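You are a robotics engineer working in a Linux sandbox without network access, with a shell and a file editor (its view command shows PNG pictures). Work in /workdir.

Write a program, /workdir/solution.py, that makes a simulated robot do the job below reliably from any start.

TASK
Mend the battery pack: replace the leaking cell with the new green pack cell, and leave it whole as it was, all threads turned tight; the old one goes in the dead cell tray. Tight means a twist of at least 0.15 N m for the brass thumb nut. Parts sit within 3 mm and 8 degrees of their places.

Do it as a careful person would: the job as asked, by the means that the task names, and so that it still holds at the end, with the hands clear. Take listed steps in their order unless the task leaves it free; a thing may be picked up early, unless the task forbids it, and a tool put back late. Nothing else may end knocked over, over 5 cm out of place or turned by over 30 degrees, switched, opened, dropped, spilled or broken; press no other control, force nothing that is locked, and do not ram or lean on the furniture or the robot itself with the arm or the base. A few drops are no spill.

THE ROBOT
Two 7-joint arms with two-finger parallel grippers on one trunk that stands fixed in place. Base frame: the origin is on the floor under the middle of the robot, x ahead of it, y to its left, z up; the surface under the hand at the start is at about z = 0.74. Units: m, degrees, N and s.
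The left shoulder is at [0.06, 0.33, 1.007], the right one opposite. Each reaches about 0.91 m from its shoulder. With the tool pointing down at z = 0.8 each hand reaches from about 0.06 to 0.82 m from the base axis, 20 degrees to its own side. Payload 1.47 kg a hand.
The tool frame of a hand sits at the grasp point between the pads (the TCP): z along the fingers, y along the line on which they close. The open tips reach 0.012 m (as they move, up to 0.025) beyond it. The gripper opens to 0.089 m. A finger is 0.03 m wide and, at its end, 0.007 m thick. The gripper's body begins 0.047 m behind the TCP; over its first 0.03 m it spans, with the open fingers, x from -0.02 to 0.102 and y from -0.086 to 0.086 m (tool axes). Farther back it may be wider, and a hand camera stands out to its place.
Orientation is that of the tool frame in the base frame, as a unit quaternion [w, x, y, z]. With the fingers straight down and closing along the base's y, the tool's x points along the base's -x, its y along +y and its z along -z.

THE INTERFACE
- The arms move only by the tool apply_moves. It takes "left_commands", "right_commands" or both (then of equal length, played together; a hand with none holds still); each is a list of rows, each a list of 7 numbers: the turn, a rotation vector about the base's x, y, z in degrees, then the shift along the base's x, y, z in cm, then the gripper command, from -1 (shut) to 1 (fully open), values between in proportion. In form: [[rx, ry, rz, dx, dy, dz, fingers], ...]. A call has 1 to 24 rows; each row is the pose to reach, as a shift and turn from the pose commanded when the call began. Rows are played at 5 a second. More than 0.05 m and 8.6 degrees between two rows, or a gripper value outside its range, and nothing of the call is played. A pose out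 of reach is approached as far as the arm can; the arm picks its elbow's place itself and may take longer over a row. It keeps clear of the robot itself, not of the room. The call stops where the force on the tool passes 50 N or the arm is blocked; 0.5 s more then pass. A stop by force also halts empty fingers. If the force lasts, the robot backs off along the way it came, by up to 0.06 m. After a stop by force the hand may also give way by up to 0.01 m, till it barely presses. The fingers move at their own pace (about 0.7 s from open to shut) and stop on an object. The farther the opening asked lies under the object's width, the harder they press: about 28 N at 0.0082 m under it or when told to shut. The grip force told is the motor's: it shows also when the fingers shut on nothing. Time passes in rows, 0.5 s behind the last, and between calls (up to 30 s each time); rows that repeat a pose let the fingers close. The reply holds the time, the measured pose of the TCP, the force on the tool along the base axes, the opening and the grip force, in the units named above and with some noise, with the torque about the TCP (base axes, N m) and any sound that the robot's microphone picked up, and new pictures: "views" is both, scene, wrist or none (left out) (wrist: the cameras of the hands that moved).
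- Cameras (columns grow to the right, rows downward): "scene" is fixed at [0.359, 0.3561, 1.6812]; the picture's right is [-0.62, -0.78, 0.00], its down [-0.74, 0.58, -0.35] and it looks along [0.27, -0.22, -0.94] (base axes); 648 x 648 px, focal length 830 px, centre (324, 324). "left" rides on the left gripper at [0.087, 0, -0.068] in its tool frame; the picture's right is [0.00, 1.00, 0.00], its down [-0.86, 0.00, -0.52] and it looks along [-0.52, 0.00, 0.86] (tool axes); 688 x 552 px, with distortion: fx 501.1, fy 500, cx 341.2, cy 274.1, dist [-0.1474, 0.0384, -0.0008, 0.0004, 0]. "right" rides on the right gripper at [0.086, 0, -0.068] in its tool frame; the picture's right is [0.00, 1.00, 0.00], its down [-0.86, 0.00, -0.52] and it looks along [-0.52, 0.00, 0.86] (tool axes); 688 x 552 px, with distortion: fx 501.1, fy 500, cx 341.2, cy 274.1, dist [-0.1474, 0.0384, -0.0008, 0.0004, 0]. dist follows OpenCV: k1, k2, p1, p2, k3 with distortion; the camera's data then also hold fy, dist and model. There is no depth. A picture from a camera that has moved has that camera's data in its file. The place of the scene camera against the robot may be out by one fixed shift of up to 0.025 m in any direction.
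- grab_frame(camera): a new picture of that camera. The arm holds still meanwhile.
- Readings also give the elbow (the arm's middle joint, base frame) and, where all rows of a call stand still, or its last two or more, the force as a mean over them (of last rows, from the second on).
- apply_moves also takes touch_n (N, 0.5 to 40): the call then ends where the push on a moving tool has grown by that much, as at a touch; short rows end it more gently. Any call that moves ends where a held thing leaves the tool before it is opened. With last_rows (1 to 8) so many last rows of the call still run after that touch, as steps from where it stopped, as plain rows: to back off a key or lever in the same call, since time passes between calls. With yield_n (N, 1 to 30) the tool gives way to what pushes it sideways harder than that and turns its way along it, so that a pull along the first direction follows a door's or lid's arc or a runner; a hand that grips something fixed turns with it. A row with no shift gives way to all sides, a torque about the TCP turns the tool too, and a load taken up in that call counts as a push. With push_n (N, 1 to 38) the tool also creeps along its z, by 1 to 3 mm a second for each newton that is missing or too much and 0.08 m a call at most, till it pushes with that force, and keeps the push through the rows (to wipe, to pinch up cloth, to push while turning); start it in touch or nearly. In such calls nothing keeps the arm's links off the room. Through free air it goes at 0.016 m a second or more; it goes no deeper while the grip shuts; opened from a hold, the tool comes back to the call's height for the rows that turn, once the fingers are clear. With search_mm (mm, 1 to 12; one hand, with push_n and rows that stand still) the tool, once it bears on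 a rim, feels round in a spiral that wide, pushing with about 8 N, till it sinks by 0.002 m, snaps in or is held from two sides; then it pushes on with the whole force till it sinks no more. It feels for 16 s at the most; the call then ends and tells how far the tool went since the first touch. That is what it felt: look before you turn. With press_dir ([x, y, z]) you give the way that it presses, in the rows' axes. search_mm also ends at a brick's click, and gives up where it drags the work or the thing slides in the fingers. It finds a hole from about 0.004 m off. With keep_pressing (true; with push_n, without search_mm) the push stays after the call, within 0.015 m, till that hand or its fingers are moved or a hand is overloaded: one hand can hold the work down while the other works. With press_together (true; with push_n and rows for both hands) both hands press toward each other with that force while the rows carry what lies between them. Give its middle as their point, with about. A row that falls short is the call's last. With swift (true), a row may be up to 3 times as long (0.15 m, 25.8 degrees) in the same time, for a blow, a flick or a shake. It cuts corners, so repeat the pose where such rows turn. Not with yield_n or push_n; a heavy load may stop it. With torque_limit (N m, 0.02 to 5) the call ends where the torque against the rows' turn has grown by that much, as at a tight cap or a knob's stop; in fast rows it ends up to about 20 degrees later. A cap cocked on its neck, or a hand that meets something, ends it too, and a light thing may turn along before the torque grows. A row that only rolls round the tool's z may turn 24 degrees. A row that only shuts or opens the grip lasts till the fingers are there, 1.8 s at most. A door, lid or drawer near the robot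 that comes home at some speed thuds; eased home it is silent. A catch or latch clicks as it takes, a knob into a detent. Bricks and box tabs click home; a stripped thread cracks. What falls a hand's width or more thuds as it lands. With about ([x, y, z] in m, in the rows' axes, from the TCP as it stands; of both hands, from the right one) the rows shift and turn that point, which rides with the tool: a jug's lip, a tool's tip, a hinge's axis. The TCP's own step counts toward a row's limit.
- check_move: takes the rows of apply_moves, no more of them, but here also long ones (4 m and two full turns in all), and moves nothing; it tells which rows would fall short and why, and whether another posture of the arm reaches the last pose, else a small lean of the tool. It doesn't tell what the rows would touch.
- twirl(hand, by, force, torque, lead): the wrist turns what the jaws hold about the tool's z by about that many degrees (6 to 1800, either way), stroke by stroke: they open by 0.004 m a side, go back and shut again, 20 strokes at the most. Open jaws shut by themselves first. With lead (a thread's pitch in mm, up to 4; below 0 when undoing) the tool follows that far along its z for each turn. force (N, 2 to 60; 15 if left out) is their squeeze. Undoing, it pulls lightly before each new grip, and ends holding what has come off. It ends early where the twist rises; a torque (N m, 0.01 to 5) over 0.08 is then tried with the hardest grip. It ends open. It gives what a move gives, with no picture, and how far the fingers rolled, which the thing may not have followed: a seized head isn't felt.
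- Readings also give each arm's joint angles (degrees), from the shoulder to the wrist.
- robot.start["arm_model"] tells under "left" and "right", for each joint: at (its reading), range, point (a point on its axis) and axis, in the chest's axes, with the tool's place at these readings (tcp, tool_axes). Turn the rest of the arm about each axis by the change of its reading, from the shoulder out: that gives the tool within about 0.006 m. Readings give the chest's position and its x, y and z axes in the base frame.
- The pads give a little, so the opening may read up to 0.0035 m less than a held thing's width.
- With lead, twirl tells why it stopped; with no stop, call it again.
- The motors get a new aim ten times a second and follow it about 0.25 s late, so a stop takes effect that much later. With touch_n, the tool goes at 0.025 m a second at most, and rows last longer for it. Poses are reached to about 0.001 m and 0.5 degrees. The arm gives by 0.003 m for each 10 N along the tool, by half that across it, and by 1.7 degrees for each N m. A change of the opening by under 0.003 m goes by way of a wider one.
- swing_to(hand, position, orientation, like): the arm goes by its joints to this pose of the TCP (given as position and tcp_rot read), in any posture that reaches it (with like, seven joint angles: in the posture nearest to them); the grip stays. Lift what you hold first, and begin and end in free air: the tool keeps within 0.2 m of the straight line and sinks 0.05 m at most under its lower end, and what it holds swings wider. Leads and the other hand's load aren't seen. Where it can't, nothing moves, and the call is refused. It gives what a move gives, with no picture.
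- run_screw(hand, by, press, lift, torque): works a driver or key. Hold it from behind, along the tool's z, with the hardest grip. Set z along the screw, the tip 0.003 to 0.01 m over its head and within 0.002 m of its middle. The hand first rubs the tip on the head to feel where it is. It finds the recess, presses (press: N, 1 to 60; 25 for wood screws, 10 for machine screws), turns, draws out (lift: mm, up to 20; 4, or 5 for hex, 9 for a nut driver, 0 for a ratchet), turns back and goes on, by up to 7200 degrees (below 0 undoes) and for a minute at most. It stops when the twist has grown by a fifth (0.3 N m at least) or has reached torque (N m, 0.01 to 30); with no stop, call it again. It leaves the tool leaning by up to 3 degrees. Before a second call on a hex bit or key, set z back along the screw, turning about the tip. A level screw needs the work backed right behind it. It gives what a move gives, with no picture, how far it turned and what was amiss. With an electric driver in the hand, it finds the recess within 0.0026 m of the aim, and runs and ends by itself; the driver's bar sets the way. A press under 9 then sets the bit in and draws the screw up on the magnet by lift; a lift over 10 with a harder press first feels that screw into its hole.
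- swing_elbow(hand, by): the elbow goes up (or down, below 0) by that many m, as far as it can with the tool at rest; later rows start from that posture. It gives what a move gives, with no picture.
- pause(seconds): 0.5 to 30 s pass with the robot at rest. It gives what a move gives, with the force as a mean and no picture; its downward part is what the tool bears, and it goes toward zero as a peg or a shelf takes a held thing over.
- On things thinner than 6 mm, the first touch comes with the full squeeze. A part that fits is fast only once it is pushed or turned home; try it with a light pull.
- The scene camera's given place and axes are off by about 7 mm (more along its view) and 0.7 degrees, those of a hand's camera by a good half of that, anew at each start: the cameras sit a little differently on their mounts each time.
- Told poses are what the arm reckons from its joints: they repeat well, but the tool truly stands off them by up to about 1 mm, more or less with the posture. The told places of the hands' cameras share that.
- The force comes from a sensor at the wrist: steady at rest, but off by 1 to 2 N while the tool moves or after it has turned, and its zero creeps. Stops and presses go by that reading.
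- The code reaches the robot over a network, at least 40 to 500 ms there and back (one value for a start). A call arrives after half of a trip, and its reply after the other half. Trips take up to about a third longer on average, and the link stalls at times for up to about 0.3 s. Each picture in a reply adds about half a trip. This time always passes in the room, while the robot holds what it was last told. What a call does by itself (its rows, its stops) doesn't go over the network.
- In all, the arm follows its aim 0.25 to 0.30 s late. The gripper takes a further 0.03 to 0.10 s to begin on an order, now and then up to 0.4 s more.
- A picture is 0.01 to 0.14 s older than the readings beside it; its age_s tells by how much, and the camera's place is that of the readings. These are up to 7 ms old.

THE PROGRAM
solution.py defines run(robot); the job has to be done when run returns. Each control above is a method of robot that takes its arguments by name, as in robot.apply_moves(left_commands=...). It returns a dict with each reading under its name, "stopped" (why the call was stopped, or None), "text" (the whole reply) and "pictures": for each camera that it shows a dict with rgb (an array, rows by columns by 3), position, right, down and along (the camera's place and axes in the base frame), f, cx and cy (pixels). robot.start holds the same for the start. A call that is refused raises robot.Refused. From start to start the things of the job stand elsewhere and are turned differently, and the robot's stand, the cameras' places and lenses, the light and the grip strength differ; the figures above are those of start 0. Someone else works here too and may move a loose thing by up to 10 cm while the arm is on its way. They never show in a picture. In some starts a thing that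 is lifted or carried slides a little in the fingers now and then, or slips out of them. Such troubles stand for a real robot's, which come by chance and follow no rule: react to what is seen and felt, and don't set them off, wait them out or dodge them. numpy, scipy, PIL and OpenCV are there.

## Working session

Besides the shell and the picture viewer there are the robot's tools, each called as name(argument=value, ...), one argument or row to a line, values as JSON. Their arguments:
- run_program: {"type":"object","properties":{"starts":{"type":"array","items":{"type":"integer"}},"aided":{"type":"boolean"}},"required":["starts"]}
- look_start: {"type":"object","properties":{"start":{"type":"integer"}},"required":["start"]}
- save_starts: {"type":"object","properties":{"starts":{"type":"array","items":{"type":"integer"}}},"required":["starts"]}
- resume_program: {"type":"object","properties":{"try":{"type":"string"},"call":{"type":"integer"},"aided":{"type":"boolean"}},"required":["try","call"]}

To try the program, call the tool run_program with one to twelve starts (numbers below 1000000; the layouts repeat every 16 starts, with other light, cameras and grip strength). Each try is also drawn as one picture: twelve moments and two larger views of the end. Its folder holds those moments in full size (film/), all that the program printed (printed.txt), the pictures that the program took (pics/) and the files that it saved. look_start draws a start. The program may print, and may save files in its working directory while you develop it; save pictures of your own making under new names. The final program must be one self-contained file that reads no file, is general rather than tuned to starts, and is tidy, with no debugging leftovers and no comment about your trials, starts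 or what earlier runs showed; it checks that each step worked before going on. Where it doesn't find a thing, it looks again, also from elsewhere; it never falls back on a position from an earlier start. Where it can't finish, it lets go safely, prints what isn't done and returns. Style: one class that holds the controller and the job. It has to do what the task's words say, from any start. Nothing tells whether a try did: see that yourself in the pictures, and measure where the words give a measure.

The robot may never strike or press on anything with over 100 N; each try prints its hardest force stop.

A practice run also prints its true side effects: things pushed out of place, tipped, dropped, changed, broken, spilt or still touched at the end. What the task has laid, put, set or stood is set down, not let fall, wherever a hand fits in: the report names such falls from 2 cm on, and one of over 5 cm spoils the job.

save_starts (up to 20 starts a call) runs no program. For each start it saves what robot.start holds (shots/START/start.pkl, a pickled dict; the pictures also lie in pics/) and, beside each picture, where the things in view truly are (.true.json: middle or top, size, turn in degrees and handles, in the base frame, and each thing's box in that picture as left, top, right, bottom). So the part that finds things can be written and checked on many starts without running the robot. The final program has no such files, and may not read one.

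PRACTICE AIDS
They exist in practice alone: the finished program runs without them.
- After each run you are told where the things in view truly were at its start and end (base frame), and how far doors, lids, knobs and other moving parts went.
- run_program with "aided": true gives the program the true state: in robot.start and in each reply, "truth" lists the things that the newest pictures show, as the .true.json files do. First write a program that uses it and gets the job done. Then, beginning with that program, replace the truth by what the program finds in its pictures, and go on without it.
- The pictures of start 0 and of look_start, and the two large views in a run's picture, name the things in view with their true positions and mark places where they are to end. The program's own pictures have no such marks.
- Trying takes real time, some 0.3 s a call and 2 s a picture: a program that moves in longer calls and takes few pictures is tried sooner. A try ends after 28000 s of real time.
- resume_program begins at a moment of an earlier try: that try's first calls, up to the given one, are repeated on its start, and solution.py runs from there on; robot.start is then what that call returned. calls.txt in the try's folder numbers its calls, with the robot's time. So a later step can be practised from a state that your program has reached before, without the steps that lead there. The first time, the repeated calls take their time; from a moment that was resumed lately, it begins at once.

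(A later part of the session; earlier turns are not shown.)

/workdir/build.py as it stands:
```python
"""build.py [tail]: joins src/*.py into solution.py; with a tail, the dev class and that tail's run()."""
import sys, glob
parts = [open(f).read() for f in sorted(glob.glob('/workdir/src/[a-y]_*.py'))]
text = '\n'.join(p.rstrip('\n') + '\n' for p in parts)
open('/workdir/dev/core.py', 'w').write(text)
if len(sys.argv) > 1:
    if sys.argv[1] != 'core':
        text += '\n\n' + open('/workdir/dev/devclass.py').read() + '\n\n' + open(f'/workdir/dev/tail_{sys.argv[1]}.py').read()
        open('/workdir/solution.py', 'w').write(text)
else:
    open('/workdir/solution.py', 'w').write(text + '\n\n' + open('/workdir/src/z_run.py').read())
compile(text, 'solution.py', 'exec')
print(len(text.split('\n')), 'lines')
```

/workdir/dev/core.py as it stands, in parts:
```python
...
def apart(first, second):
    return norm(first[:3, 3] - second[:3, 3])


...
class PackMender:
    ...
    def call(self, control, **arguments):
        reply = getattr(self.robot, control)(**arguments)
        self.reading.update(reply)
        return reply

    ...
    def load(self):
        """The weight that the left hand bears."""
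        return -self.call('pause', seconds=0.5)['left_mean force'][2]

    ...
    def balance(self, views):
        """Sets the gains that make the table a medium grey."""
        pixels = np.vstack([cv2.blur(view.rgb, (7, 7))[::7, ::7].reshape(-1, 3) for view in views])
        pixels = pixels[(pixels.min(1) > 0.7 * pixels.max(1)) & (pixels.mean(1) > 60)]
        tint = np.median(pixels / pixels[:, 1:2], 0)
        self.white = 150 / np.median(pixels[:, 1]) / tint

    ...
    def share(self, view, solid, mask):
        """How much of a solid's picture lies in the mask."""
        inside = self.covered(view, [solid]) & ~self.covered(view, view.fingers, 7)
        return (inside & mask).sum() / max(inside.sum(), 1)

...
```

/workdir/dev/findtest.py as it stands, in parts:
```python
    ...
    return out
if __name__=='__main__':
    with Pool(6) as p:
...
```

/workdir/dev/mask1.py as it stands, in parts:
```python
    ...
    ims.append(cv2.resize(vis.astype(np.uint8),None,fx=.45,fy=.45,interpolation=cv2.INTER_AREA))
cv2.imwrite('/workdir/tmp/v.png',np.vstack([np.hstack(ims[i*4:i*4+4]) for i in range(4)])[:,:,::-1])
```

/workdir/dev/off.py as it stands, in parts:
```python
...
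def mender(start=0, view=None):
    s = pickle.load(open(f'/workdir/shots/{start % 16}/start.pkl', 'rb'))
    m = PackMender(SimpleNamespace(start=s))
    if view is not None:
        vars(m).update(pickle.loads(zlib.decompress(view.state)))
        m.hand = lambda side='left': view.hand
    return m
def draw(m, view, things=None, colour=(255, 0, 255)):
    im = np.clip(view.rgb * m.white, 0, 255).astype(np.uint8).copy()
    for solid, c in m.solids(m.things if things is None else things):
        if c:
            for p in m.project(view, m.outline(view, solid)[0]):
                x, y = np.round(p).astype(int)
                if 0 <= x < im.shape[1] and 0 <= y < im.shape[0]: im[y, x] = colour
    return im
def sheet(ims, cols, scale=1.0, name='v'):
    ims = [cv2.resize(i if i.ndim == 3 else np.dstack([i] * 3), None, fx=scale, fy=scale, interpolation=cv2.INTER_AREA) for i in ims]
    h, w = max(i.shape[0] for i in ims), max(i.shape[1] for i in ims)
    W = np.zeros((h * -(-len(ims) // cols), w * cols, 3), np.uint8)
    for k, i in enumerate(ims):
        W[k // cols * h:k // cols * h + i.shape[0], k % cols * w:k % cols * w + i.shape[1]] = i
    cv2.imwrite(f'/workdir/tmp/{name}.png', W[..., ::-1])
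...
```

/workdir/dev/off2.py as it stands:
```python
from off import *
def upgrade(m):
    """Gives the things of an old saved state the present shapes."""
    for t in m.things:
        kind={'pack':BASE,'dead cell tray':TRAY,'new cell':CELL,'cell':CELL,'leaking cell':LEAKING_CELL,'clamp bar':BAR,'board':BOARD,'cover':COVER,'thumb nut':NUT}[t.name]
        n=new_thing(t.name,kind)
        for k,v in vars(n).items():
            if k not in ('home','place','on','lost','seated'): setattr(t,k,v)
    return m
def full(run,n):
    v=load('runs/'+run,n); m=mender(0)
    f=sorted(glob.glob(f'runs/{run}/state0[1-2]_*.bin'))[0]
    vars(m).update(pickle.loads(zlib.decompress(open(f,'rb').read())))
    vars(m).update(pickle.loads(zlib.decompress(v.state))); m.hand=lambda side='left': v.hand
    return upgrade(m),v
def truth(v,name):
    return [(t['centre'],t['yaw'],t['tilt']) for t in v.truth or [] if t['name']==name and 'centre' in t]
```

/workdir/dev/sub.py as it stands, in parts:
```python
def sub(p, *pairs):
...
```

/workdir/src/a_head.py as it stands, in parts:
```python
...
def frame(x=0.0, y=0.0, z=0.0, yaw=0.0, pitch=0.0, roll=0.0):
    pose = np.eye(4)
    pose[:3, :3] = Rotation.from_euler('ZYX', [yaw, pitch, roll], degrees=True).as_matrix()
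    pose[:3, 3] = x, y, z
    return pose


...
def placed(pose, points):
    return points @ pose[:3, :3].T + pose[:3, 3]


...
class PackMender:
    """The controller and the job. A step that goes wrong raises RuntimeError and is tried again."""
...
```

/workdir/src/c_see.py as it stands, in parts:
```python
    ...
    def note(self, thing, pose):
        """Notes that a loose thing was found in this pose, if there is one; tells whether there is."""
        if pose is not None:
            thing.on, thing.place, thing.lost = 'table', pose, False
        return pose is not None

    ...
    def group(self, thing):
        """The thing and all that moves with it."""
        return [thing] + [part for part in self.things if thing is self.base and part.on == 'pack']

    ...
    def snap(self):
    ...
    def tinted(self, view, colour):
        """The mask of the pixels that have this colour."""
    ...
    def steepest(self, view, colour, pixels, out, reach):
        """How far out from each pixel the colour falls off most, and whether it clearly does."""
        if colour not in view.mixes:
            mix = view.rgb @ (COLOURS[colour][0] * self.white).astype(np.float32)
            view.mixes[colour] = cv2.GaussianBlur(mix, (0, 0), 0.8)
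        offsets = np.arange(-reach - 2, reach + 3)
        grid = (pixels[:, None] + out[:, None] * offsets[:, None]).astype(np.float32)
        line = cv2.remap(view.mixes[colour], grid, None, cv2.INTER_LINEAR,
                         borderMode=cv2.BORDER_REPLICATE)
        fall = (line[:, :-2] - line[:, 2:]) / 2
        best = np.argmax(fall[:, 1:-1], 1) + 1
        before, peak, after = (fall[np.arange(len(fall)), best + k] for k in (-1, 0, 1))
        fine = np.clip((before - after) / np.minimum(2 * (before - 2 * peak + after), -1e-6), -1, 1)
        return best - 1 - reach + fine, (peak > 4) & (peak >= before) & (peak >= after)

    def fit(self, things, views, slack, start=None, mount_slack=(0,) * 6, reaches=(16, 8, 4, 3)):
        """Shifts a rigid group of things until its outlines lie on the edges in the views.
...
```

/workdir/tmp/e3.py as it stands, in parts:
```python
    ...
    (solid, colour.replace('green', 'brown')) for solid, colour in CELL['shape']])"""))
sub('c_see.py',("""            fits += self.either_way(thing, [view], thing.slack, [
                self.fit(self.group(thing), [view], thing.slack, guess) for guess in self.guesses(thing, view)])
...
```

View /workdir/runs/035_start101/film.png

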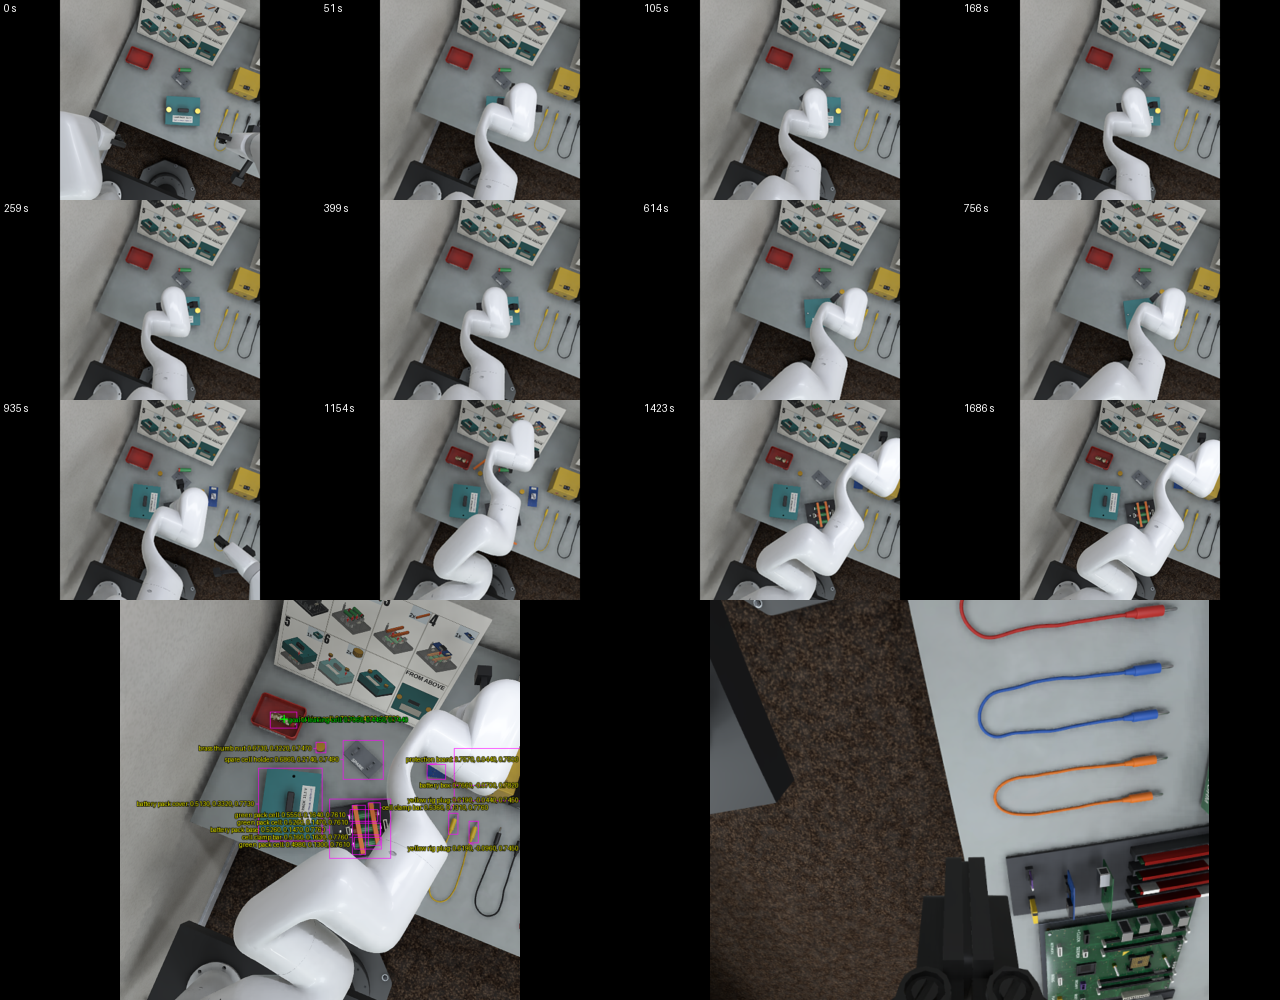

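```bash
cd /workdir; ls runs/035_start101 runs/035_start101/pics | head -30; ls runs/035_start101/pics | wc -l; head -5 runs/035_start101/calls.txt | cut -c1-400; sed -n 100,110p runs/035_start101/calls.txt | cut -c1-400; cat runs/035_start101/pics/$(ls runs/035_start101/pics | grep json | sed -n 20p)
```

```text
runs/035_start101:
calls.txt
film
film.png
pics
printed.txt
solution.py

runs/035_start101/pics:
000_left.json
000_left.png
000_right.json
000_right.png
000_scene.json
000_scene.png
009_left.json
009_left.png
011_left.json
011_left.png
016_left.json
016_left.png
021_left.json
021_left.png
024_left.json
024_left.png
027_left.json
027_left.png
029_left.json
029_left.png
039_left.json
200
1 3.8 s apply_moves
2 4.9 s apply_moves
3 6.0 s swing_elbow
4 7.9 s apply_moves
5 11.7 s swing_to
100 170.9 s apply_moves
101 172.0 s pause
102 173.2 s apply_moves
103 174.3 s pause
104 175.9 s apply_moves
105 177.8 s apply_moves
106 178.9 s pause
107 180.3 s apply_moves
108 181.4 s pause
109 182.4 s apply_moves
110 183.5 s apply_moves
{"position": [0.6333, 0.1469, 1.0084], "right": [0.7094, 0.7048, 0.0007], "down": [0.6023, -0.6067, 0.5189], "along": [0.3661, -0.3677, -0.8549], "f": 501.1, "cx": 341.2, "cy": 274.1, "fy": 500.0, "dist": [-0.1474, 0.0384, -0.0008, 0.0004, 0], "model": "radial", "age_s": 0.091}
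```

```bash
cd /workdir; cat > dev/pics.py <<'E'
"""pics.py RUN scale cols call... : sheet of a plain run's pictures, with the hand's pose"""
import sys,json,glob,cv2,numpy as np
from scipy.spatial.transform import Rotation as R
def hand(j):
    cam=np.eye(4); cam[:3,:3]=np.transpose([j['right'],j['down'],j['along']]); cam[:3,3]=j['position']
    m=np.eye(4); s,c=0.5189,0.8549; m[:3,:3]=np.transpose([[0,1,0],[-c,0,-s],[-s,0,c]]); m[:3,3]=0.087,0,-0.068
    t=cam@np.linalg.inv(m); t[:3,:3]=t[:3,:3]@np.diag([-1,1,-1.]); return t
def txt(t): return '%.3f %.3f %.3f|%.0f %.0f %.0f'%(*t[:3,3],*R.from_matrix(t[:3,:3]).as_euler('ZYX',degrees=True))
if __name__=='__main__':
    run=sys.argv[1]; fs=sorted(glob.glob(f'runs/{run}/pics/*_left.json'),key=lambda f:int(f.split('/')[-1].split('_')[0]))
    times={int(l.split()[0]):l.split()[1] for l in open(f'runs/{run}/calls.txt') if l[0].isdigit()}
    num=lambda f:int(f.split('/')[-1].split('_')[0])
    if len(sys.argv)<5:
        a,b=(int(sys.argv[2]),int(sys.argv[3])) if len(sys.argv)==4 else (0,9999)
        for f in fs:
            if a<=num(f)<=b: print(num(f),times.get(num(f)),txt(hand(json.load(open(f)))))
    else:
        sc,cols=float(sys.argv[2]),int(sys.argv[3]); ims=[]
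        for n in map(int,sys.argv[4:]):
            f=[f for f in fs if num(f)==n][0]; im=cv2.imread(f[:-4]+'png')
            cv2.putText(im,f'{n} '+txt(hand(json.load(open(f)))),(5,28),0,0.8,(0,255,255),2); ims.append(cv2.resize(im,None,fx=sc,fy=sc,interpolation=cv2.INTER_AREA))
        while len(ims)%cols: ims.append(0*ims[0])
        cv2.imwrite('tmp/v.png',np.vstack([np.hstack(ims[i:i+cols]) for i in range(0,len(ims),cols)]))
E
python dev/pics.py 035_start101 | awk '{printf "%s  ;  ", $0} NR%3==0 {print ""}'
```

```text
0 None 0.341 0.374 1.107|0 0 -0  ;  9 15.2 0.619 0.079 1.070|-180 22 0  ;  11 18.3 0.740 0.219 1.070|180 27 -0  ;  
16 25.3 0.620 0.328 1.070|-180 25 -0  ;  21 31.5 0.530 0.349 1.060|-90 35 0  ;  24 34.0 0.529 0.138 1.070|-90 20 -0  ;  
27 45.0 0.429 0.119 1.060|-45 15 0  ;  29 48.8 0.420 0.329 1.060|-25 15 0  ;  39 64.5 0.537 0.147 0.910|105 0 0  ;  
41 67.2 0.543 0.159 0.910|-150 0 0  ;  45 79.0 0.530 0.164 0.910|-60 -0 0  ;  59 104.9 0.514 0.215 0.896|-71 0 -0  ;  
62 111.0 0.514 0.214 0.830|-71 0 0  ;  229 330.9 0.514 0.214 0.900|109 0 0  ;  232 334.7 0.510 0.213 0.836|112 0 0  ;  
346 499.6 0.507 0.215 0.865|121 -1 2  ;  353 512.8 0.656 0.101 0.806|165 -1 -0  ;  364 527.6 0.558 0.094 0.894|172 0 0  ;  
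368 533.1 0.558 0.099 0.831|175 0 0  ;  523 726.3 0.557 0.099 0.901|115 0 0  ;  526 729.9 0.557 0.099 0.836|119 0 0  ;  
626 879.0 0.557 0.102 0.866|130 1 0  ;  632 885.6 0.667 0.319 0.808|-165 1 -0  ;  642 904.7 0.526 0.154 0.895|120 0 -0  ;  
645 910.6 0.525 0.154 0.830|121 0 -0  ;  651 921.3 0.525 0.154 0.908|121 0 -0  ;  660 930.0 0.510 0.331 0.849|-165 0 -0  ;  
669 944.1 0.544 0.158 0.941|-165 0 -0  ;  683 968.1 0.525 0.153 0.876|121 0 0  ;  687 975.3 0.526 0.154 0.811|121 0 0  ;  
696 992.0 0.526 0.154 0.863|121 0 0  ;  702 997.0 0.660 0.040 0.803|-165 -0 0  ;  711 1014.3 0.545 0.159 0.941|-165 -0 0  ;  
725 1041.3 0.515 0.167 0.865|-148 -0 -0  ;  730 1052.2 0.515 0.167 0.800|-148 0 0  ;  739 1065.4 0.515 0.167 0.863|-148 0 0  ;  
745 1069.9 0.420 0.089 0.804|-90 -0 -0  ;  754 1083.7 0.525 0.170 0.941|-90 0 -0  ;  767 1109.1 0.535 0.132 0.865|-149 -0 0  ;  
769 1115.6 0.535 0.132 0.799|-148 0 0  ;  778 1129.9 0.536 0.132 0.863|-148 0 0  ;  785 1144.9 0.729 0.329 0.803|-30 -0 -0  ;  
795 1158.1 0.525 0.148 0.879|-30 -0 -0  ;  798 1162.8 0.508 0.156 0.940|-30 0 0  ;  811 1187.3 0.525 0.146 0.848|-59 0 0  ;  
814 1194.1 0.527 0.146 0.784|-59 0 -0  ;  830 1221.0 0.706 0.443 0.901|-165 20 -0  ;  836 1232.0 0.703 0.429 0.811|90 -0 -0  ;  
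847 1253.1 0.705 0.443 0.892|-165 20 -0  ;  855 1266.2 0.733 0.215 0.837|112 0 0  ;  858 1268.5 0.731 0.219 0.772|112 -0 0  ;  
869 1286.6 0.526 0.146 0.866|122 0 0  ;  872 1294.1 0.525 0.147 0.802|121 0 -0  ;  886 1317.3 0.421 0.090 0.834|-90 0 -0  ;  
890 1323.5 0.420 0.088 0.769|-90 1 0  ;  900 1342.2 0.514 0.161 0.871|-149 -0 0  ;  903 1349.6 0.512 0.160 0.809|-149 1 1  ;  
917 1370.9 0.730 0.330 0.834|-30 -0 0  ;  921 1376.8 0.732 0.329 0.769|-31 1 0  ;  933 1403.8 0.533 0.128 0.871|-149 0 -0  ;  
937 1410.1 0.534 0.128 0.808|-149 -1 0  ;  950 1430.2 0.660 0.040 0.841|-166 -0 -0  ;  953 1435.1 0.660 0.039 0.775|-166 1 0  ;  
957 1445.1 0.679 0.043 0.947|-165 20 -0  ;  960 1449.0 0.670 0.023 0.947|120 20 -0  ;  964 1459.7 0.647 0.054 0.941|-45 -0 -0  ;  
971 1468.7 0.754 0.041 0.841|-166 9 7  ;  977 1478.5 0.756 0.042 0.782|-165 9 6  ;  981 1486.5 0.727 0.075 0.947|-165 20 0  ;  
985 1496.7 0.718 0.055 0.948|120 20 -0  ;  995 1512.8 0.695 0.085 0.941|-45 0 -0  ;  1001 1524.8 0.754 0.042 0.840|-165 9 7  ;  
1007 1531.7 0.755 0.041 0.782|-165 9 6  ;  1012 1540.9 0.726 0.075 0.947|-165 20 0  ;  1015 1549.8 0.718 0.055 0.948|120 20 -0  ;  
1024 1565.6 0.695 0.085 0.940|-45 0 0  ;  1030 1573.6 0.754 0.041 0.841|-165 9 7  ;  1036 1585.5 0.755 0.041 0.781|-165 9 7  ;  
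1040 1593.4 0.726 0.076 0.947|-165 20 0  ;  1043 1599.2 0.717 0.055 0.948|120 20 0  ;  1053 1620.6 0.694 0.085 0.940|-45 0 0  ;  
1059 1628.5 0.754 0.041 0.841|-165 9 7  ;  1065 1640.0 0.755 0.041 0.783|-165 9 6  ;  1071 1650.4 0.726 0.076 0.947|-165 20 0  ;  
1074 1659.1 0.717 0.054 0.947|120 20 -0  ;  1083 1673.8 0.695 0.085 0.941|-45 -0 0  ;  1089 1681.8 0.755 0.041 0.841|-165 9 6  ;  
1095 None 0.756 0.041 0.782|-165 9 7  ;  1101 None 0.726 0.076 0.948|-165 20 0  ;  1104 None 0.717 0.055 0.947|120 20 -0  ;  
1113 None 0.694 0.085 0.941|-45 -0 -0  ;  1119 None 0.755 0.041 0.840|-165 9 7  ;  1125 None 0.756 0.041 0.781|-165 9 7  ;  
1131 None 0.727 0.076 0.948|-165 20 0  ;  1134 None 0.718 0.054 0.948|120 20 0  ;  1144 None 0.694 0.085 0.941|-45 -0 -0  ;  
1150 None 0.754 0.041 0.841|-165 9 7  ;  1156 None 0.756 0.041 0.781|-165 9 7  ;  
```

View /workdir/runs/035_start106/film.png

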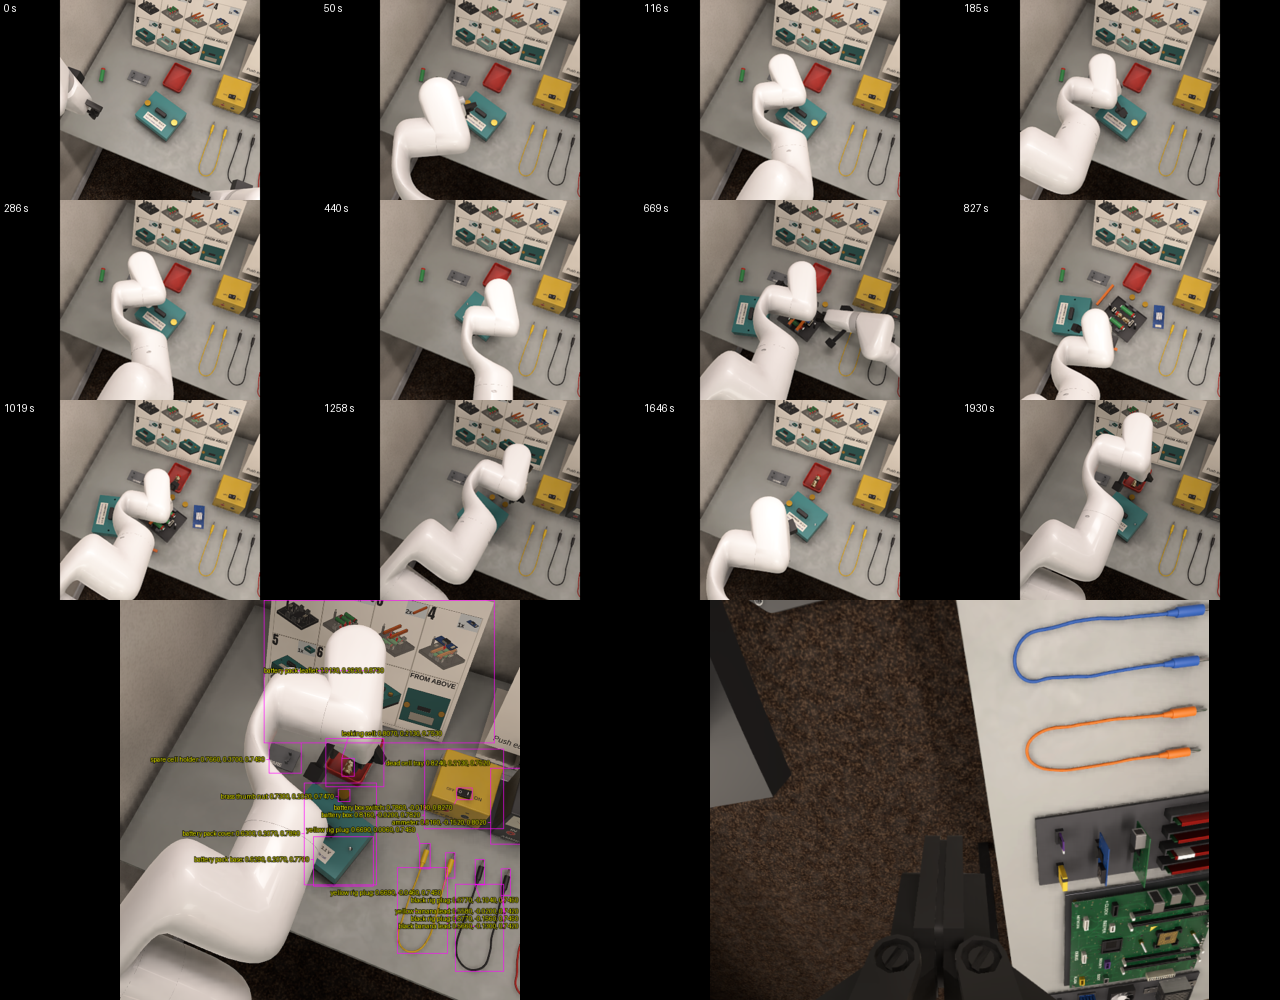

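```bash
cd /workdir; python dev/pics.py 035_start106 | awk '{printf "%s  ;  ", $0} NR%3==0 {print ""}'
```

```text
0 None 0.484 0.386 1.075|0 0 -0  ;  11 17.6 0.620 0.080 1.069|-180 22 0  ;  13 20.9 0.740 0.219 1.070|180 27 -0  ;  
18 28.0 0.620 0.329 1.070|180 25 0  ;  23 33.1 0.530 0.349 1.060|-90 35 -0  ;  27 38.3 0.530 0.139 1.070|-90 20 -0  ;  
31 53.2 0.431 0.119 1.061|-45 15 0  ;  33 55.5 0.420 0.329 1.059|-25 15 -0  ;  42 71.6 0.631 0.205 0.909|105 0 -0  ;  
44 76.4 0.637 0.218 0.910|-150 0 0  ;  48 87.1 0.624 0.222 0.910|-60 0 0  ;  62 114.6 0.649 0.271 0.896|-107 -0 0  ;  
65 120.1 0.648 0.271 0.830|-107 0 -0  ;  208 352.8 0.649 0.271 0.900|-47 0 -0  ;  211 356.9 0.649 0.275 0.835|-46 0 0  ;  
228 396.1 0.649 0.274 0.862|60 -0 -0  ;  233 405.1 0.720 0.140 0.804|165 -0 0  ;  242 418.6 0.614 0.151 0.895|164 0 -0  ;  
244 422.4 0.613 0.151 0.830|164 -0 0  ;  375 631.7 0.612 0.149 0.864|60 1 1  ;  380 641.9 0.730 0.201 0.805|165 1 -0  ;  
389 654.0 0.631 0.213 0.894|-106 0 0  ;  395 665.7 0.629 0.208 0.829|-106 0 -0  ;  405 688.9 0.630 0.209 0.908|-106 0 -0  ;  
412 701.3 0.561 0.390 0.849|-165 0 -0  ;  421 713.6 0.648 0.214 0.939|-165 0 0  ;  437 741.7 0.629 0.208 0.876|-106 -0 -0  ;  
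440 748.2 0.628 0.205 0.812|-106 -0 -0  ;  451 770.2 0.630 0.205 0.861|-105 0 0  ;  456 774.0 0.690 0.071 0.801|-165 -1 -0  ;  
463 789.6 0.648 0.212 0.941|-165 0 0  ;  478 819.8 0.636 0.222 0.863|162 0 -0  ;  481 825.1 0.636 0.222 0.799|162 0 0  ;  
491 842.0 0.637 0.222 0.862|162 0 0  ;  495 845.5 0.701 0.310 0.803|165 -0 -0  ;  503 862.4 0.649 0.198 0.940|165 0 0  ;  
517 884.5 0.624 0.186 0.864|162 0 0  ;  519 891.1 0.624 0.186 0.799|162 0 0  ;  529 911.0 0.623 0.185 0.863|162 -0 0  ;  
534 918.4 0.500 0.229 0.804|-90 0 0  ;  545 935.6 0.630 0.202 0.880|-90 0 0  ;  547 938.2 0.630 0.223 0.941|-90 -0 0  ;  
560 968.1 0.630 0.204 0.848|-108 -0 -0  ;  565 978.2 0.630 0.203 0.784|-108 0 0  ;  577 995.9 0.824 0.211 0.900|165 20 0  ;  
581 1003.9 0.801 0.215 0.819|173 18 0  ;  591 1021.9 0.824 0.211 0.891|165 20 0  ;  598 1033.2 0.710 0.518 0.835|-163 20 -0  ;  
601 1040.3 0.709 0.519 0.769|-162 20 0  ;  611 1055.7 0.627 0.195 0.870|-109 20 0  ;  615 1063.4 0.628 0.196 0.800|-108 19 -0  ;  
630 1089.0 0.701 0.310 0.833|165 0 -0  ;  633 1093.5 0.701 0.310 0.769|165 0 -0  ;  642 1108.7 0.635 0.222 0.870|162 0 0  ;  
645 1114.3 0.636 0.223 0.808|162 -0 0  ;  660 1140.4 0.501 0.229 0.835|-90 0 -0  ;  664 1146.5 0.501 0.227 0.768|-91 2 -0  ;  
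673 1163.3 0.624 0.185 0.871|162 0 0  ;  678 1171.8 0.624 0.186 0.808|162 -0 0  ;  693 1197.8 0.691 0.070 0.839|-165 0 0  ;  
695 1201.6 0.691 0.069 0.775|-165 0 0  ;  703 1216.7 0.630 0.204 0.870|-108 0 -0  ;  707 1225.5 0.630 0.203 0.820|-108 0 0  ;  
716 1259.6 0.630 0.201 0.880|-105 -0 0  ;  721 1265.8 0.561 0.391 0.878|-165 0 0  ;  725 1270.8 0.561 0.389 0.813|-165 0 0  ;  
736 1292.3 0.630 0.204 0.908|-109 0 -0  ;  739 1295.6 0.629 0.203 0.848|-108 0 -0  ;  753 1330.9 0.721 0.140 0.833|165 -0 -0  ;  
756 1342.0 0.720 0.139 0.768|165 0 0  ;  760 1355.4 0.739 0.143 0.947|-165 20 0  ;  763 1367.8 0.730 0.122 0.947|120 20 0  ;  
772 1395.8 0.707 0.152 0.940|-45 0 -0  ;  779 1422.3 0.720 0.139 0.832|158 0 0  ;  783 1435.6 0.720 0.139 0.767|158 -0 0  ;  
793 1466.5 0.650 0.264 0.870|-165 0 0  ;  796 1486.5 0.651 0.264 0.844|-165 1 -0  ;  802 1494.0 0.650 0.264 0.899|-165 0 0  ;  
804 1496.8 0.650 0.264 0.835|-165 0 -0  ;  865 1631.5 0.644 0.217 0.940|-135 -0 0  ;  877 1650.8 0.731 0.200 0.833|165 0 -0  ;  
881 1659.5 0.731 0.199 0.767|165 0 0  ;  885 1674.2 0.748 0.204 0.947|-165 20 0  ;  888 1679.3 0.740 0.183 0.947|120 20 -0  ;  
897 1692.0 0.716 0.213 0.941|-45 -0 0  ;  904 1706.7 0.730 0.200 0.833|153 0 0  ;  906 1709.3 0.731 0.200 0.769|153 0 0  ;  
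912 1732.0 0.740 0.182 0.947|120 20 -0  ;  915 1735.3 0.749 0.205 0.947|-165 20 0  ;  921 1749.3 0.717 0.213 0.940|-45 0 0  ;  
927 1758.9 0.730 0.199 0.833|-149 0 0  ;  930 1762.6 0.730 0.199 0.786|-149 0 -0  ;  934 1773.2 0.746 0.209 0.947|-150 20 0  ;  
943 1797.1 0.717 0.214 0.940|-45 0 0  ;  948 1804.2 0.740 0.183 0.947|120 20 0  ;  954 1816.4 0.731 0.200 0.833|123 0 -0  ;  
957 1821.7 0.732 0.200 0.789|123 0 0  ;  964 1836.7 0.741 0.184 0.947|120 20 0  ;  966 1839.4 0.749 0.205 0.946|-165 20 0  ;  
973 1864.3 0.717 0.214 0.940|-45 0 -0  ;  982 1879.7 0.730 0.199 0.834|-25 0 0  ;  985 1883.7 0.731 0.199 0.768|-25 -0 0  ;  
998 1913.6 0.716 0.213 0.941|-45 -0 -0  ;  1003 1919.1 0.744 0.213 0.947|-135 20 0  ;  1006 1924.8 0.741 0.184 0.947|120 20 -0  ;  
1013 None 0.730 0.198 0.833|167 0 0  ;  1016 None 0.730 0.200 0.768|167 0 -0  ;  1021 None 0.749 0.204 0.947|-165 20 -0  ;  
1024 None 0.740 0.183 0.947|120 20 0  ;  1035 None 0.717 0.213 0.941|-45 -0 0  ;  1041 None 0.729 0.199 0.834|-165 0 0  ;  
1045 None 0.731 0.199 0.769|-164 0 -0  ;  1071 None 0.730 0.202 0.833|-13 0 0  ;  1077 None 0.730 0.200 0.769|-13 0 -0  ;  
```

```bash
cd /workdir; python dev/pics.py 035_start106 0.62 3 753 756 877 881 906 930 957 985 1077
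```

```text
(no output)
```

View /workdir/tmp/v.png

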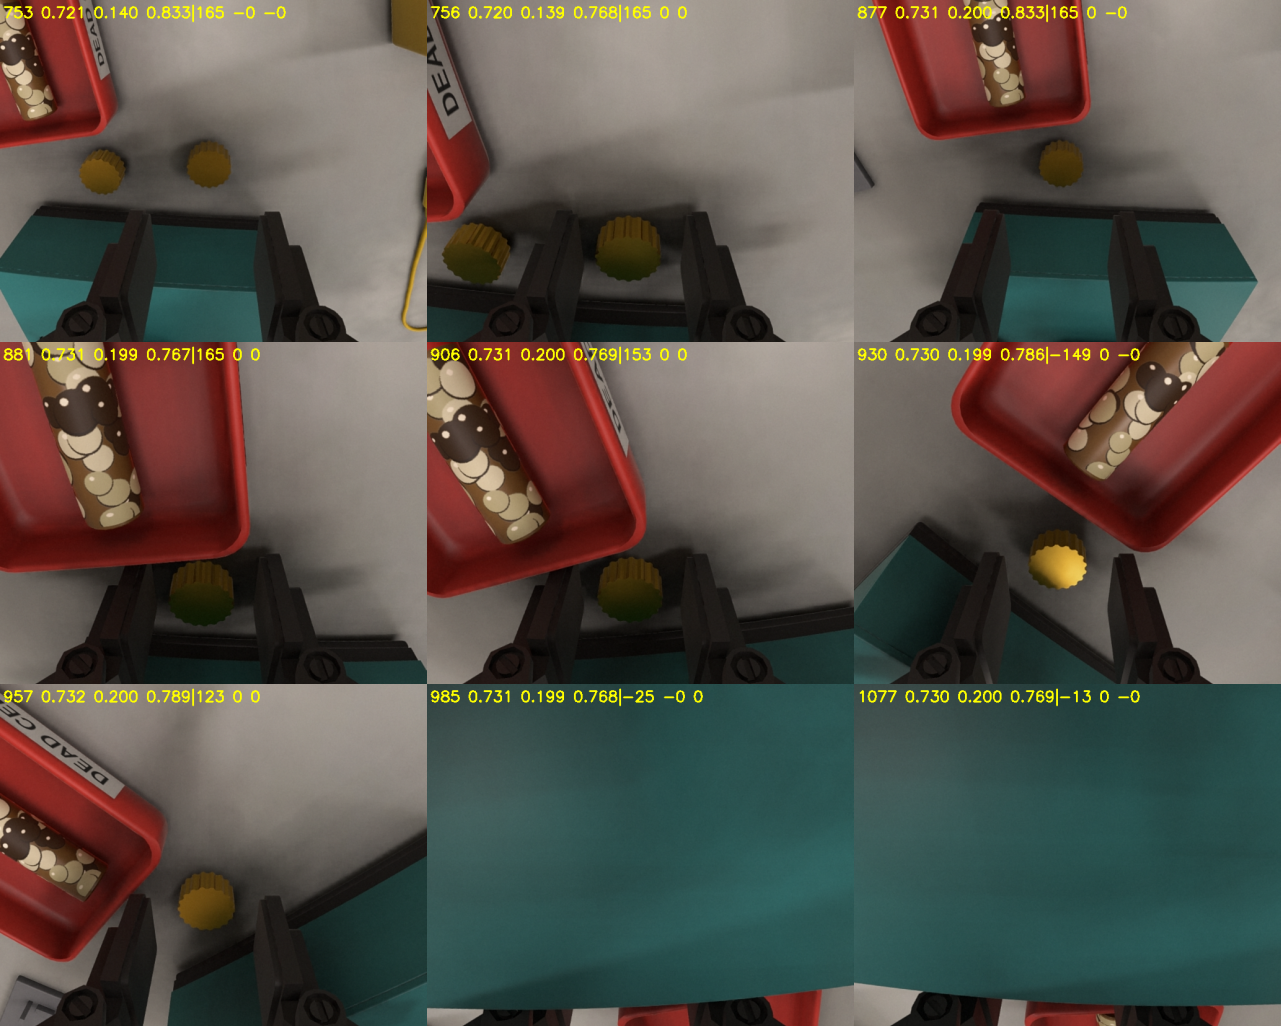

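```bash
cd /workdir; cat dev/off.py; cat > dev/off3.py <<'E'
"""Offline views from a plain run's pictures."""
from off2 import *
import json, pics
def plain(run,n,m=None,width=0.04):
    f=f'runs/{run}/pics/{n:03d}_left'; j=json.load(open(f+'.json')); j['rgb']=cv2.imread(f+'.png')[...,::-1]
    hand=pics.hand(j); hand[:3,:3]=Rotation.from_matrix(hand[:3,:3]).as_matrix()
    m.hand=lambda side='left': hand
    m.reading['left_grip_width']=width
    m.call=lambda *a,**k: {'pictures':{'left':j}}
    v=PackMender.snap(m); v.hand=hand; v.number=n
    return v
def numbers(run): return sorted(int(f.split('/')[-1].split('_')[0]) for f in glob.glob(f'runs/{run}/pics/*_left.json'))
def blank(run):
    m=mender(0); m.balance([plain(run,n,m) for n in numbers(run)[1:8]]); m.table=0.7405
    return m
E
cat > tmp/t5.py <<'E'
import sys; sys.path.insert(0,'/workdir/dev')
from off3 import *
run='035_start106'; m=blank(run); print(m.white)
nut=m.nuts[0]
for t in m.things: t.on=None
ims=[]
for a,b in ((753,756),(877,881),(904,906),(1013,1016),(1041,1045),(779,783)):
    v=plain(run,a,m); m.note(nut,frame(*v.hand[:2,3],m.table,165))
    f=m.fit([nut],[v],nut.slack); nut.place=f.pose
    w=plain(run,b,m); g=m.fit([nut],[w],nut.slack)
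    print(a,b,round(f.support,2),round(g.support,2),((g.pose-f.pose)[:2,3]*1000).round(1), 'share',m.share(w,placed(nut.place,nut.body),m.tinted(w,'brass')).round(2))
print(w.rgb[380:460:10,330].round(), w.rgb[400,260:300:6].round(), w.rgb[250:270,300:320].std((0,1)))
E
python tmp/t5.py
```

```text
import sys, glob, pickle, zlib, os, subprocess
subprocess.run([sys.executable, '/workdir/build.py', 'core'], stdout=subprocess.DEVNULL)
sys.path.insert(0, '/workdir/dev')
from core import *
np.set_printoptions(precision=4, suppress=True, linewidth=170)
def fmt(pose):
    f = figures(pose)
    return f'[{f[0]:.4f} {f[1]:.4f} {f[2]:.4f} | {f[3]:.1f} {f[4]:.1f} {f[5]:.1f}]'
def load(folder, n):
    v = SimpleNamespace(**pickle.load(open(f'{folder}/v/{n:03d}.pkl', 'rb')))
    v.rgb = cv2.imread(f'{folder}/v/{n:03d}.png')[..., ::-1].astype(np.float32); v.mixes = {}
    return v
def mender(start=0, view=None):
    s = pickle.load(open(f'/workdir/shots/{start % 16}/start.pkl', 'rb'))
    m = PackMender(SimpleNamespace(start=s))
    if view is not None:
        vars(m).update(pickle.loads(zlib.decompress(view.state)))
        m.hand = lambda side='left': view.hand
    return m
def draw(m, view, things=None, colour=(255, 0, 255)):
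    im = np.clip(view.rgb * m.white, 0, 255).astype(np.uint8).copy()
    for solid, c in m.solids(m.things if things is None else things):
        if c:
            for p in m.project(view, m.outline(view, solid)[0]):
                x, y = np.round(p).astype(int)
                if 0 <= x < im.shape[1] and 0 <= y < im.shape[0]: im[y, x] = colour
    return im
def sheet(ims, cols, scale=1.0, name='v'):
    ims = [cv2.resize(i if i.ndim == 3 else np.dstack([i] * 3), None, fx=scale, fy=scale, interpolation=cv2.INTER_AREA) for i in ims]
    h, w = max(i.shape[0] for i in ims), max(i.shape[1] for i in ims)
    W = np.zeros((h * -(-len(ims) // cols), w * cols, 3), np.uint8)
    for k, i in enumerate(ims):
        W[k // cols * h:k // cols * h + i.shape[0], k % cols * w:k % cols * w + i.shape[1]] = i
    cv2.imwrite(f'/workdir/tmp/{name}.png', W[..., ::-1])
def mapimg(m, heights=None, label=''):
    h = m.room if heights is None else heights
    im = cv2.applyColorMap(np.clip(h / 0.25 * 255, 0, 255).astype(np.uint8), cv2.COLORMAP_TURBO)[..., ::-1].copy()
    im[m.ground & (h == 0)] = 200
    im[h >= 1] = 0
    im = im[::-1, ::-1].copy()
    cv2.putText(im, str(label), (5, 20), 0, 0.7, (255, 255, 255), 2)
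    return im
[1.0066 1.0608 1.1239]
753 756 0.83 0.25 [-0.5  0.7] share 0.89
877 881 0.74 0.19 [-0.2  0.7] share 0.64
904 906 0.78 0.22 [0.2 0.8] share 0.75
1013 1016 0.73 0.18 [-0.1  0.5] share 0.67
1041 1045 0.87 0.39 [-0.2  0.4] share 0.94
779 783 0.82 0.2 [0.1 0.6] share 0.89
[[67. 46.  9.]
 [68. 52. 10.]
 [61. 47.  8.]
 [57. 47. 10.]
 [44. 38.  6.]
 [34. 34.  8.]
 [26. 28.  3.]
 [23. 29.  6.]] [[10. 11.  8.]
 [ 7.  8.  7.]
 [ 8.  8.  4.]
 [60. 41.  9.]
 [63. 48. 11.]
 [60. 46.  8.]
 [65. 50. 11.]] [3.7421 3.5235 3.3989]
```

```bash
cd /workdir; cat > tmp/sup.py <<'E'
import re,glob,numpy as np,collections
S=collections.defaultdict(list)
for f in sorted(glob.glob('runs/02[89]*/log.txt')+glob.glob('runs/034*/log.txt')):
    L=open(f).read().split('\n')
    for i,l in enumerate(L):
        if 'VIEW' in l and 'look<' in l or 'VIEW' in l and 'aim<' in l:
            who=l.split()[3]
            for k in (1,2,3):
                m=re.match(r'\s+fit (.*?)\((\w+)\) v\S.*sup (\S+) seen (\S+)',L[i+k])
                g=re.match(r'\s+gauge (.*?) v\d+ .*sup (\S+)',L[i+k])
                if g: S[('gauge '+g[1],'')].append((float(g[2]),f[5:-8],l.split()[2]))
                elif m:
                    prev=[x for x in L[max(0,i-4):i] if 'move<' in x]
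                    S[(m[1],who.split('<')[0]+('/close' if prev and 'creep' in prev[-1] else ''))].append((float(m[3]),f[5:-8],l.split()[2]))
                else: break
for k,v in sorted(S.items()):
    a=np.array([x[0] for x in v]); print(k,len(a),np.percentile(a,[2,10,25,50]).round(2),[x for x in sorted(v)[:5]])
E
python tmp/sup.py | cut -c1-300
```

```text
('board', 'look') 36 [0.9  0.96 0.97 0.97] [(0.88, '029_start37', '30'), (0.91, '028_start26', '36'), (0.91, '034_start42', '74'), (0.95, '028_start16', '66'), (0.96, '028_start25', '54')]
('board', 'look/close') 36 [0.82 0.9  0.92 0.93] [(0.72, '029_start37', '31'), (0.87, '028_start27', '82'), (0.88, '028_start26', '37'), (0.9, '028_start26', '68'), (0.91, '029_start34', '64')]
('clamp bar', 'look') 96 [0.96 0.96 1.   1.  ] [(0.46, '028_start19', '60'), (0.96, '028_start17', '61'), (0.96, '028_start19', '62'), (0.96, '028_start19', '77'), (0.96, '028_start21', '57')]
('clamp bar', 'look/close') 96 [0.98 1.   1.   1.  ] [(0.21, '028_start27', '73'), (0.96, '028_start16', '57'), (0.98, '028_start19', '56'), (0.98, '028_start19', '72'), (0.98, '028_start26', '64')]
('cover', 'look') 37 [0.04 0.8  0.82 0.83] [(0.03, '029_start30', '62'), (0.04, '028_start22', '71'), (0.72, '029_start22', '74'), (0.79, '034_start50', '84'), (0.8, '028_start25', '59')]
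('cover', 'look/close') 35 [0.55 0.67 0.72 0.76] [(0.54, '029_start24', '73'), (0.56, '029_start37', '69'), (0.58, '029_start29', '75'), (0.67, '028_start16', '72'), (0.68, '029_start16', '63')]
('dead cell tray', 'look') 33 [0.82 0.83 0.86 0.88] [(0.81, '034_start46', '68'), (0.82, '028_start20', '42'), (0.82, '034_start39', '42'), (0.83, '028_start16', '44'), (0.83, '034_start36', '79')]
('gauge board', '') 68 [0.86 0.88 0.91 0.93] [(0.85, '029_start28', '59'), (0.86, '029_start21', '73'), (0.87, '028_start25', '56'), (0.87, '028_start30', '57'), (0.87, '034_start39', '74')]
('gauge clamp bar', '') 150 [0.86 0.89 0.94 1.  ] [(0.82, '029_start29', '67'), (0.84, '029_start21', '69'), (0.85, '028_start30', '52'), (0.86, '029_start16', '55'), (0.86, '029_start30', '55')]
('gauge cover', '') 62 [0.56 0.75 0.87 0.92] [(0.52, '034_start43', '96'), (0.56, '034_start43', '97'), (0.58, '029_start29', '76'), (0.69, '034_start40', '70'), (0.7, '029_start22', '76')]
('gauge new cell', '') 66 [0.76 0.82 0.86 0.92] [(0.74, '034_start35', '68'), (0.75, '028_start21', '55'), (0.8, '028_start20', '47'), (0.8, '029_start37', '54'), (0.81, '028_start16', '55')]
('gauge thumb nut', '') 140 [0.36 0.5  0.59 0.64] [(0.23, '034_start39', '83'), (0.29, '029_start30', '117'), (0.33, '029_start30', '119'), (0.37, '034_start36', '105'), (0.41, '029_start29', '80')]
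('leaking cell', 'look') 3 [0.7  0.71 0.72 0.74] [(0.7, '029_start34', '46'), (0.74, '029_start21', '52'), (0.77, '034_start33', '46')]
('leaking cell', 'look/close') 3 [0.46 0.47 0.48 0.5 ] [(0.46, '029_start34', '47'), (0.5, '029_start21', '53'), (0.57, '034_start33', '47')]
('new cell', 'look') 41 [0.74 0.92 0.94 0.95] [(0.0, '029_start22', '53'), (0.92, '028_start20', '45'), (0.92, '028_start21', '51'), (0.92, '029_start20', '49'), (0.92, '029_start21', '59')]
('new cell', 'look/close') 40 [0.   0.47 0.56 0.65] [(0.0, '028_start16', '48'), (0.0, '034_start39', '46'), (0.47, '028_start21', '52'), (0.47, '028_start21', '54'), (0.47, '029_start21', '58')]
('pack', 'aim') 212 [0.62 0.68 0.74 0.8 ] [(0.55, '029_start22', '87'), (0.56, '034_start50', '90'), (0.57, '028_start23', '67'), (0.6, '034_start42', '85'), (0.62, '028_start20', '68')]
('pack', 'aim/close') 212 [0.51 0.59 0.64 0.7 ] [(0.4, '034_start36', '85'), (0.45, '028_start17', '88'), (0.49, '034_start39', '53'), (0.5, '028_start25', '45'), (0.51, '034_start46', '74')]
('pack', 'look') 530 [0.6  0.75 0.78 0.83] [(0.45, '029_start20', '33'), (0.46, '028_start22', '104'), (0.46, '028_start30', '70'), (0.51, '029_start22', '89'), (0.52, '028_start22', '109')]
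('pack', 'look/close') 372 [0.43 0.55 0.63 0.7 ] [(0.34, '034_start39', '41'), (0.37, '029_start24', '46'), (0.38, '029_start20', '34'), (0.39, '029_start31', '97'), (0.4, '034_start36', '78')]
('studs', 'aim') 70 [0.52 0.64 0.77 0.97] [(0.47, '029_start29', '80'), (0.51, '028_start26', '80'), (0.54, '034_start36', '105'), (0.57, '034_start41', '116'), (0.59, '034_start36', '107')]
('studs', 'aim/close') 70 [0.43 0.52 0.6  0.64] [(0.3, '028_start16', '88'), (0.42, '029_start29', '81'), (0.44, '034_start50', '98'), (0.45, '028_start26', '81'), (0.49, '029_start16', '69')]
('thumb nut', 'look') 94 [0.03 0.66 0.79 0.89] [(0.0, '028_start25', '71'), (0.0, '034_start36', '112'), (0.03, '034_start36', '25'), (0.06, '028_start30', '83'), (0.29, '028_start30', '77')]
('thumb nut', 'look/close') 89 [0.28 0.47 0.54 0.63] [(0.0, '034_start43', '106'), (0.24, '028_start16', '76'), (0.29, '028_start16', '81'), (0.3, '029_start16', '74'), (0.32, '034_start42', '84')]
```

```bash
cd /workdir; cat > tmp/e4.py <<'E'
import sys; sys.path.insert(0,'dev')
from sub import sub, swap
sub('c_see.py',("""        return best - 1 - reach + fine, (peak > 4) & (peak >= before) & (peak >= after)
""","""        # Edges are fainter in the shade.
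        light = cv2.remap(view.rgb, grid, None, cv2.INTER_NEAREST, borderMode=cv2.BORDER_REPLICATE)
        least = np.clip((light * self.white).mean((1, 2)) / 20, 1.6, 4)
        return best - 1 - reach + fine, (peak > least) & (peak >= before) & (peak >= after)
"""))
E
cp dev/core.py dev/core_old.py; python tmp/e4.py; python tmp/t5.py | head -7; cat > tmp/t6.py <<'E'
import sys; sys.path.insert(0,'/workdir/dev')
from off2 import *
import core_old, re, collections, time
from multiprocessing import Pool
jobs=[]
for f in sorted(glob.glob('runs/02[89]*/log.txt')+glob.glob('runs/034*/log.txt')):
    L=open(f).read().split('\n')
    for i,l in enumerate(L):
        if 'VIEW' in l and 'look<reach' in l:
            m=re.match(r'\s+fit (.*?)\((\w+)\) v\S.*sup (\S+) seen (\S+)',L[i+1])
            prev=[x for x in L[max(0,i-4):i] if 'move<' in x]
            if m and prev and 'creep' in prev[-1] and (m[1] in('thumb nut','new cell','cover') or float(m[3])<0.55): jobs.append((f[5:-8],int(l.split()[2]),m[1],float(m[3])))
def one(job):
    run,n,name,sup=job; cv2.setNumThreads(1)
    m,v=full(run,n)
    th=min([t for t in m.things if t.name==name and t.on=='table'],key=lambda t:apart(t.place,v.hand))
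    out=[]
    for cls in (core_old.PackMender,PackMender):
        m.__class__=cls
        a=m.fit(m.group(th),[v],th.slack)
        b=max(m.fit(m.group(th),[v],th.slack,frame(*d)@th.place).support for d in ((0.02,0.02),(-0.03,0.01),(0.0,-0.04)))
        out+=[a.support,b,a.pose]
    return name,run,n,out[0],out[3],out[1],out[4],apart(out[2],out[5])*1000
print(len(jobs))
with Pool(os.cpu_count()) as p: R=p.map(one,jobs)
for name in sorted({r[0] for r in R}):
    a=np.array([r[3:] for r in R if r[0]==name])
    print(name,len(a),'true old',np.percentile(a[:,0],[3,10,50]).round(2),'new',np.percentile(a[:,1],[3,10,50]).round(2),'false old',np.percentile(a[:,2],[50,90,100]).round(2),'new',np.percentile(a[:,3],[50,90,100]).round(2),'shift',np.percentile(a[:,4],[50,90,100]).round(2))
print([(r[0],r[1],r[2],round(r[3],2),round(r[4],2)) for r in R if r[3]<0.36])
E
nproc; time python tmp/t6.py
```

```text
[1.0066 1.0608 1.1239]
753 756 0.88 0.33 [-0.6  0.7] share 0.89
877 881 0.9 0.3 [-0.2  0.5] share 0.64
904 906 0.88 0.31 [0.1 0.9] share 0.75
1013 1016 0.86 0.2 [-0.1  0.5] share 0.67
1041 1045 0.87 0.42 [-0.2  0.2] share 0.94
779 783 0.87 0.27 [0.  0.6] share 0.89
2
202
clamp bar 1 true old [0.21 0.21 0.21] new [0.21 0.21 0.21] false old [0. 0. 0.] new [0. 0. 0.] shift [0.12 0.12 0.12]
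cover 35 true old [0.56 0.68 0.76] new [0.62 0.71 0.8 ] false old [0.17 0.32 0.45] new [0.18 0.38 0.45] shift [0.01 0.03 0.14]
leaking cell 2 true old [0.46 0.46 0.48] new [0.55 0.57 0.64] false old [0.08 0.15 0.17] new [0.09 0.12 0.12] shift [0.11 0.15 0.16]
new cell 40 true old [0.08 0.47 0.65] new [0.11 0.65 0.78] false old [0.03 0.12 0.24] new [0.05 0.22 0.37] shift [0.1  0.18 0.46]
pack 35 true old [0.37 0.4  0.48] new [0.42 0.45 0.55] false old [0.12 0.26 0.44] new [0.15 0.27 0.35] shift [0.03 0.12 0.56]
thumb nut 89 true old [0.29 0.47 0.63] new [0.43 0.51 0.65] false old [0.   0.07 0.19] new [0.01 0.12 0.2 ] shift [0.   0.06 0.09]
[('new cell', '028_start16', 48, np.float64(0.0), np.float64(0.0)), ('thumb nut', '028_start16', 76, np.float64(0.24), np.float64(0.44)), ('thumb nut', '028_start16', 81, np.float64(0.29), np.float64(0.48)), ('clamp bar', '028_start27', 73, np.float64(0.21), np.float64(0.21)), ('thumb nut', '029_start16', 74, np.float64(0.3), np.float64(0.41)), ('pack', '034_start39', 41, np.float64(0.34), np.float64(0.44)), ('new cell', '034_start39', 46, np.float64(0.0), np.float64(0.0)), ('thumb nut', '034_start42', 84, np.float64(0.32), np.float64(0.48)), ('thumb nut', '034_start43', 106, np.float64(0.0), np.float64(0.0)), ('thumb nut', '034_start43', 111, np.float64(0.34), np.float64(0.41)), ('thumb nut', '034_start46', 110, np.float64(0.35), np.float64(0.45))]
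real	0m54.801s
user	1m46.815s
sys	0m1.130s
```

```bash
cd /workdir; cat >> tmp/t5.py <<'E'
ims=[]
for a,b in ((753,756),(877,881),(1013,1016)):
    v=plain(run,a,m); m.note(nut,frame(*v.hand[:2,3],m.table,165))
    nut.place=m.fit([nut],[v],nut.slack).pose
    w=plain(run,b,m); nut.place=m.fit([nut],[w],nut.slack).pose
    wh=m.white; m.white=wh*3; ims.append(draw(m,w,[nut])[320:500,230:430]); m.white=wh
sheet(ims,3,2)
E
python tmp/t5.py >/dev/null
```

```text
(no output)
```

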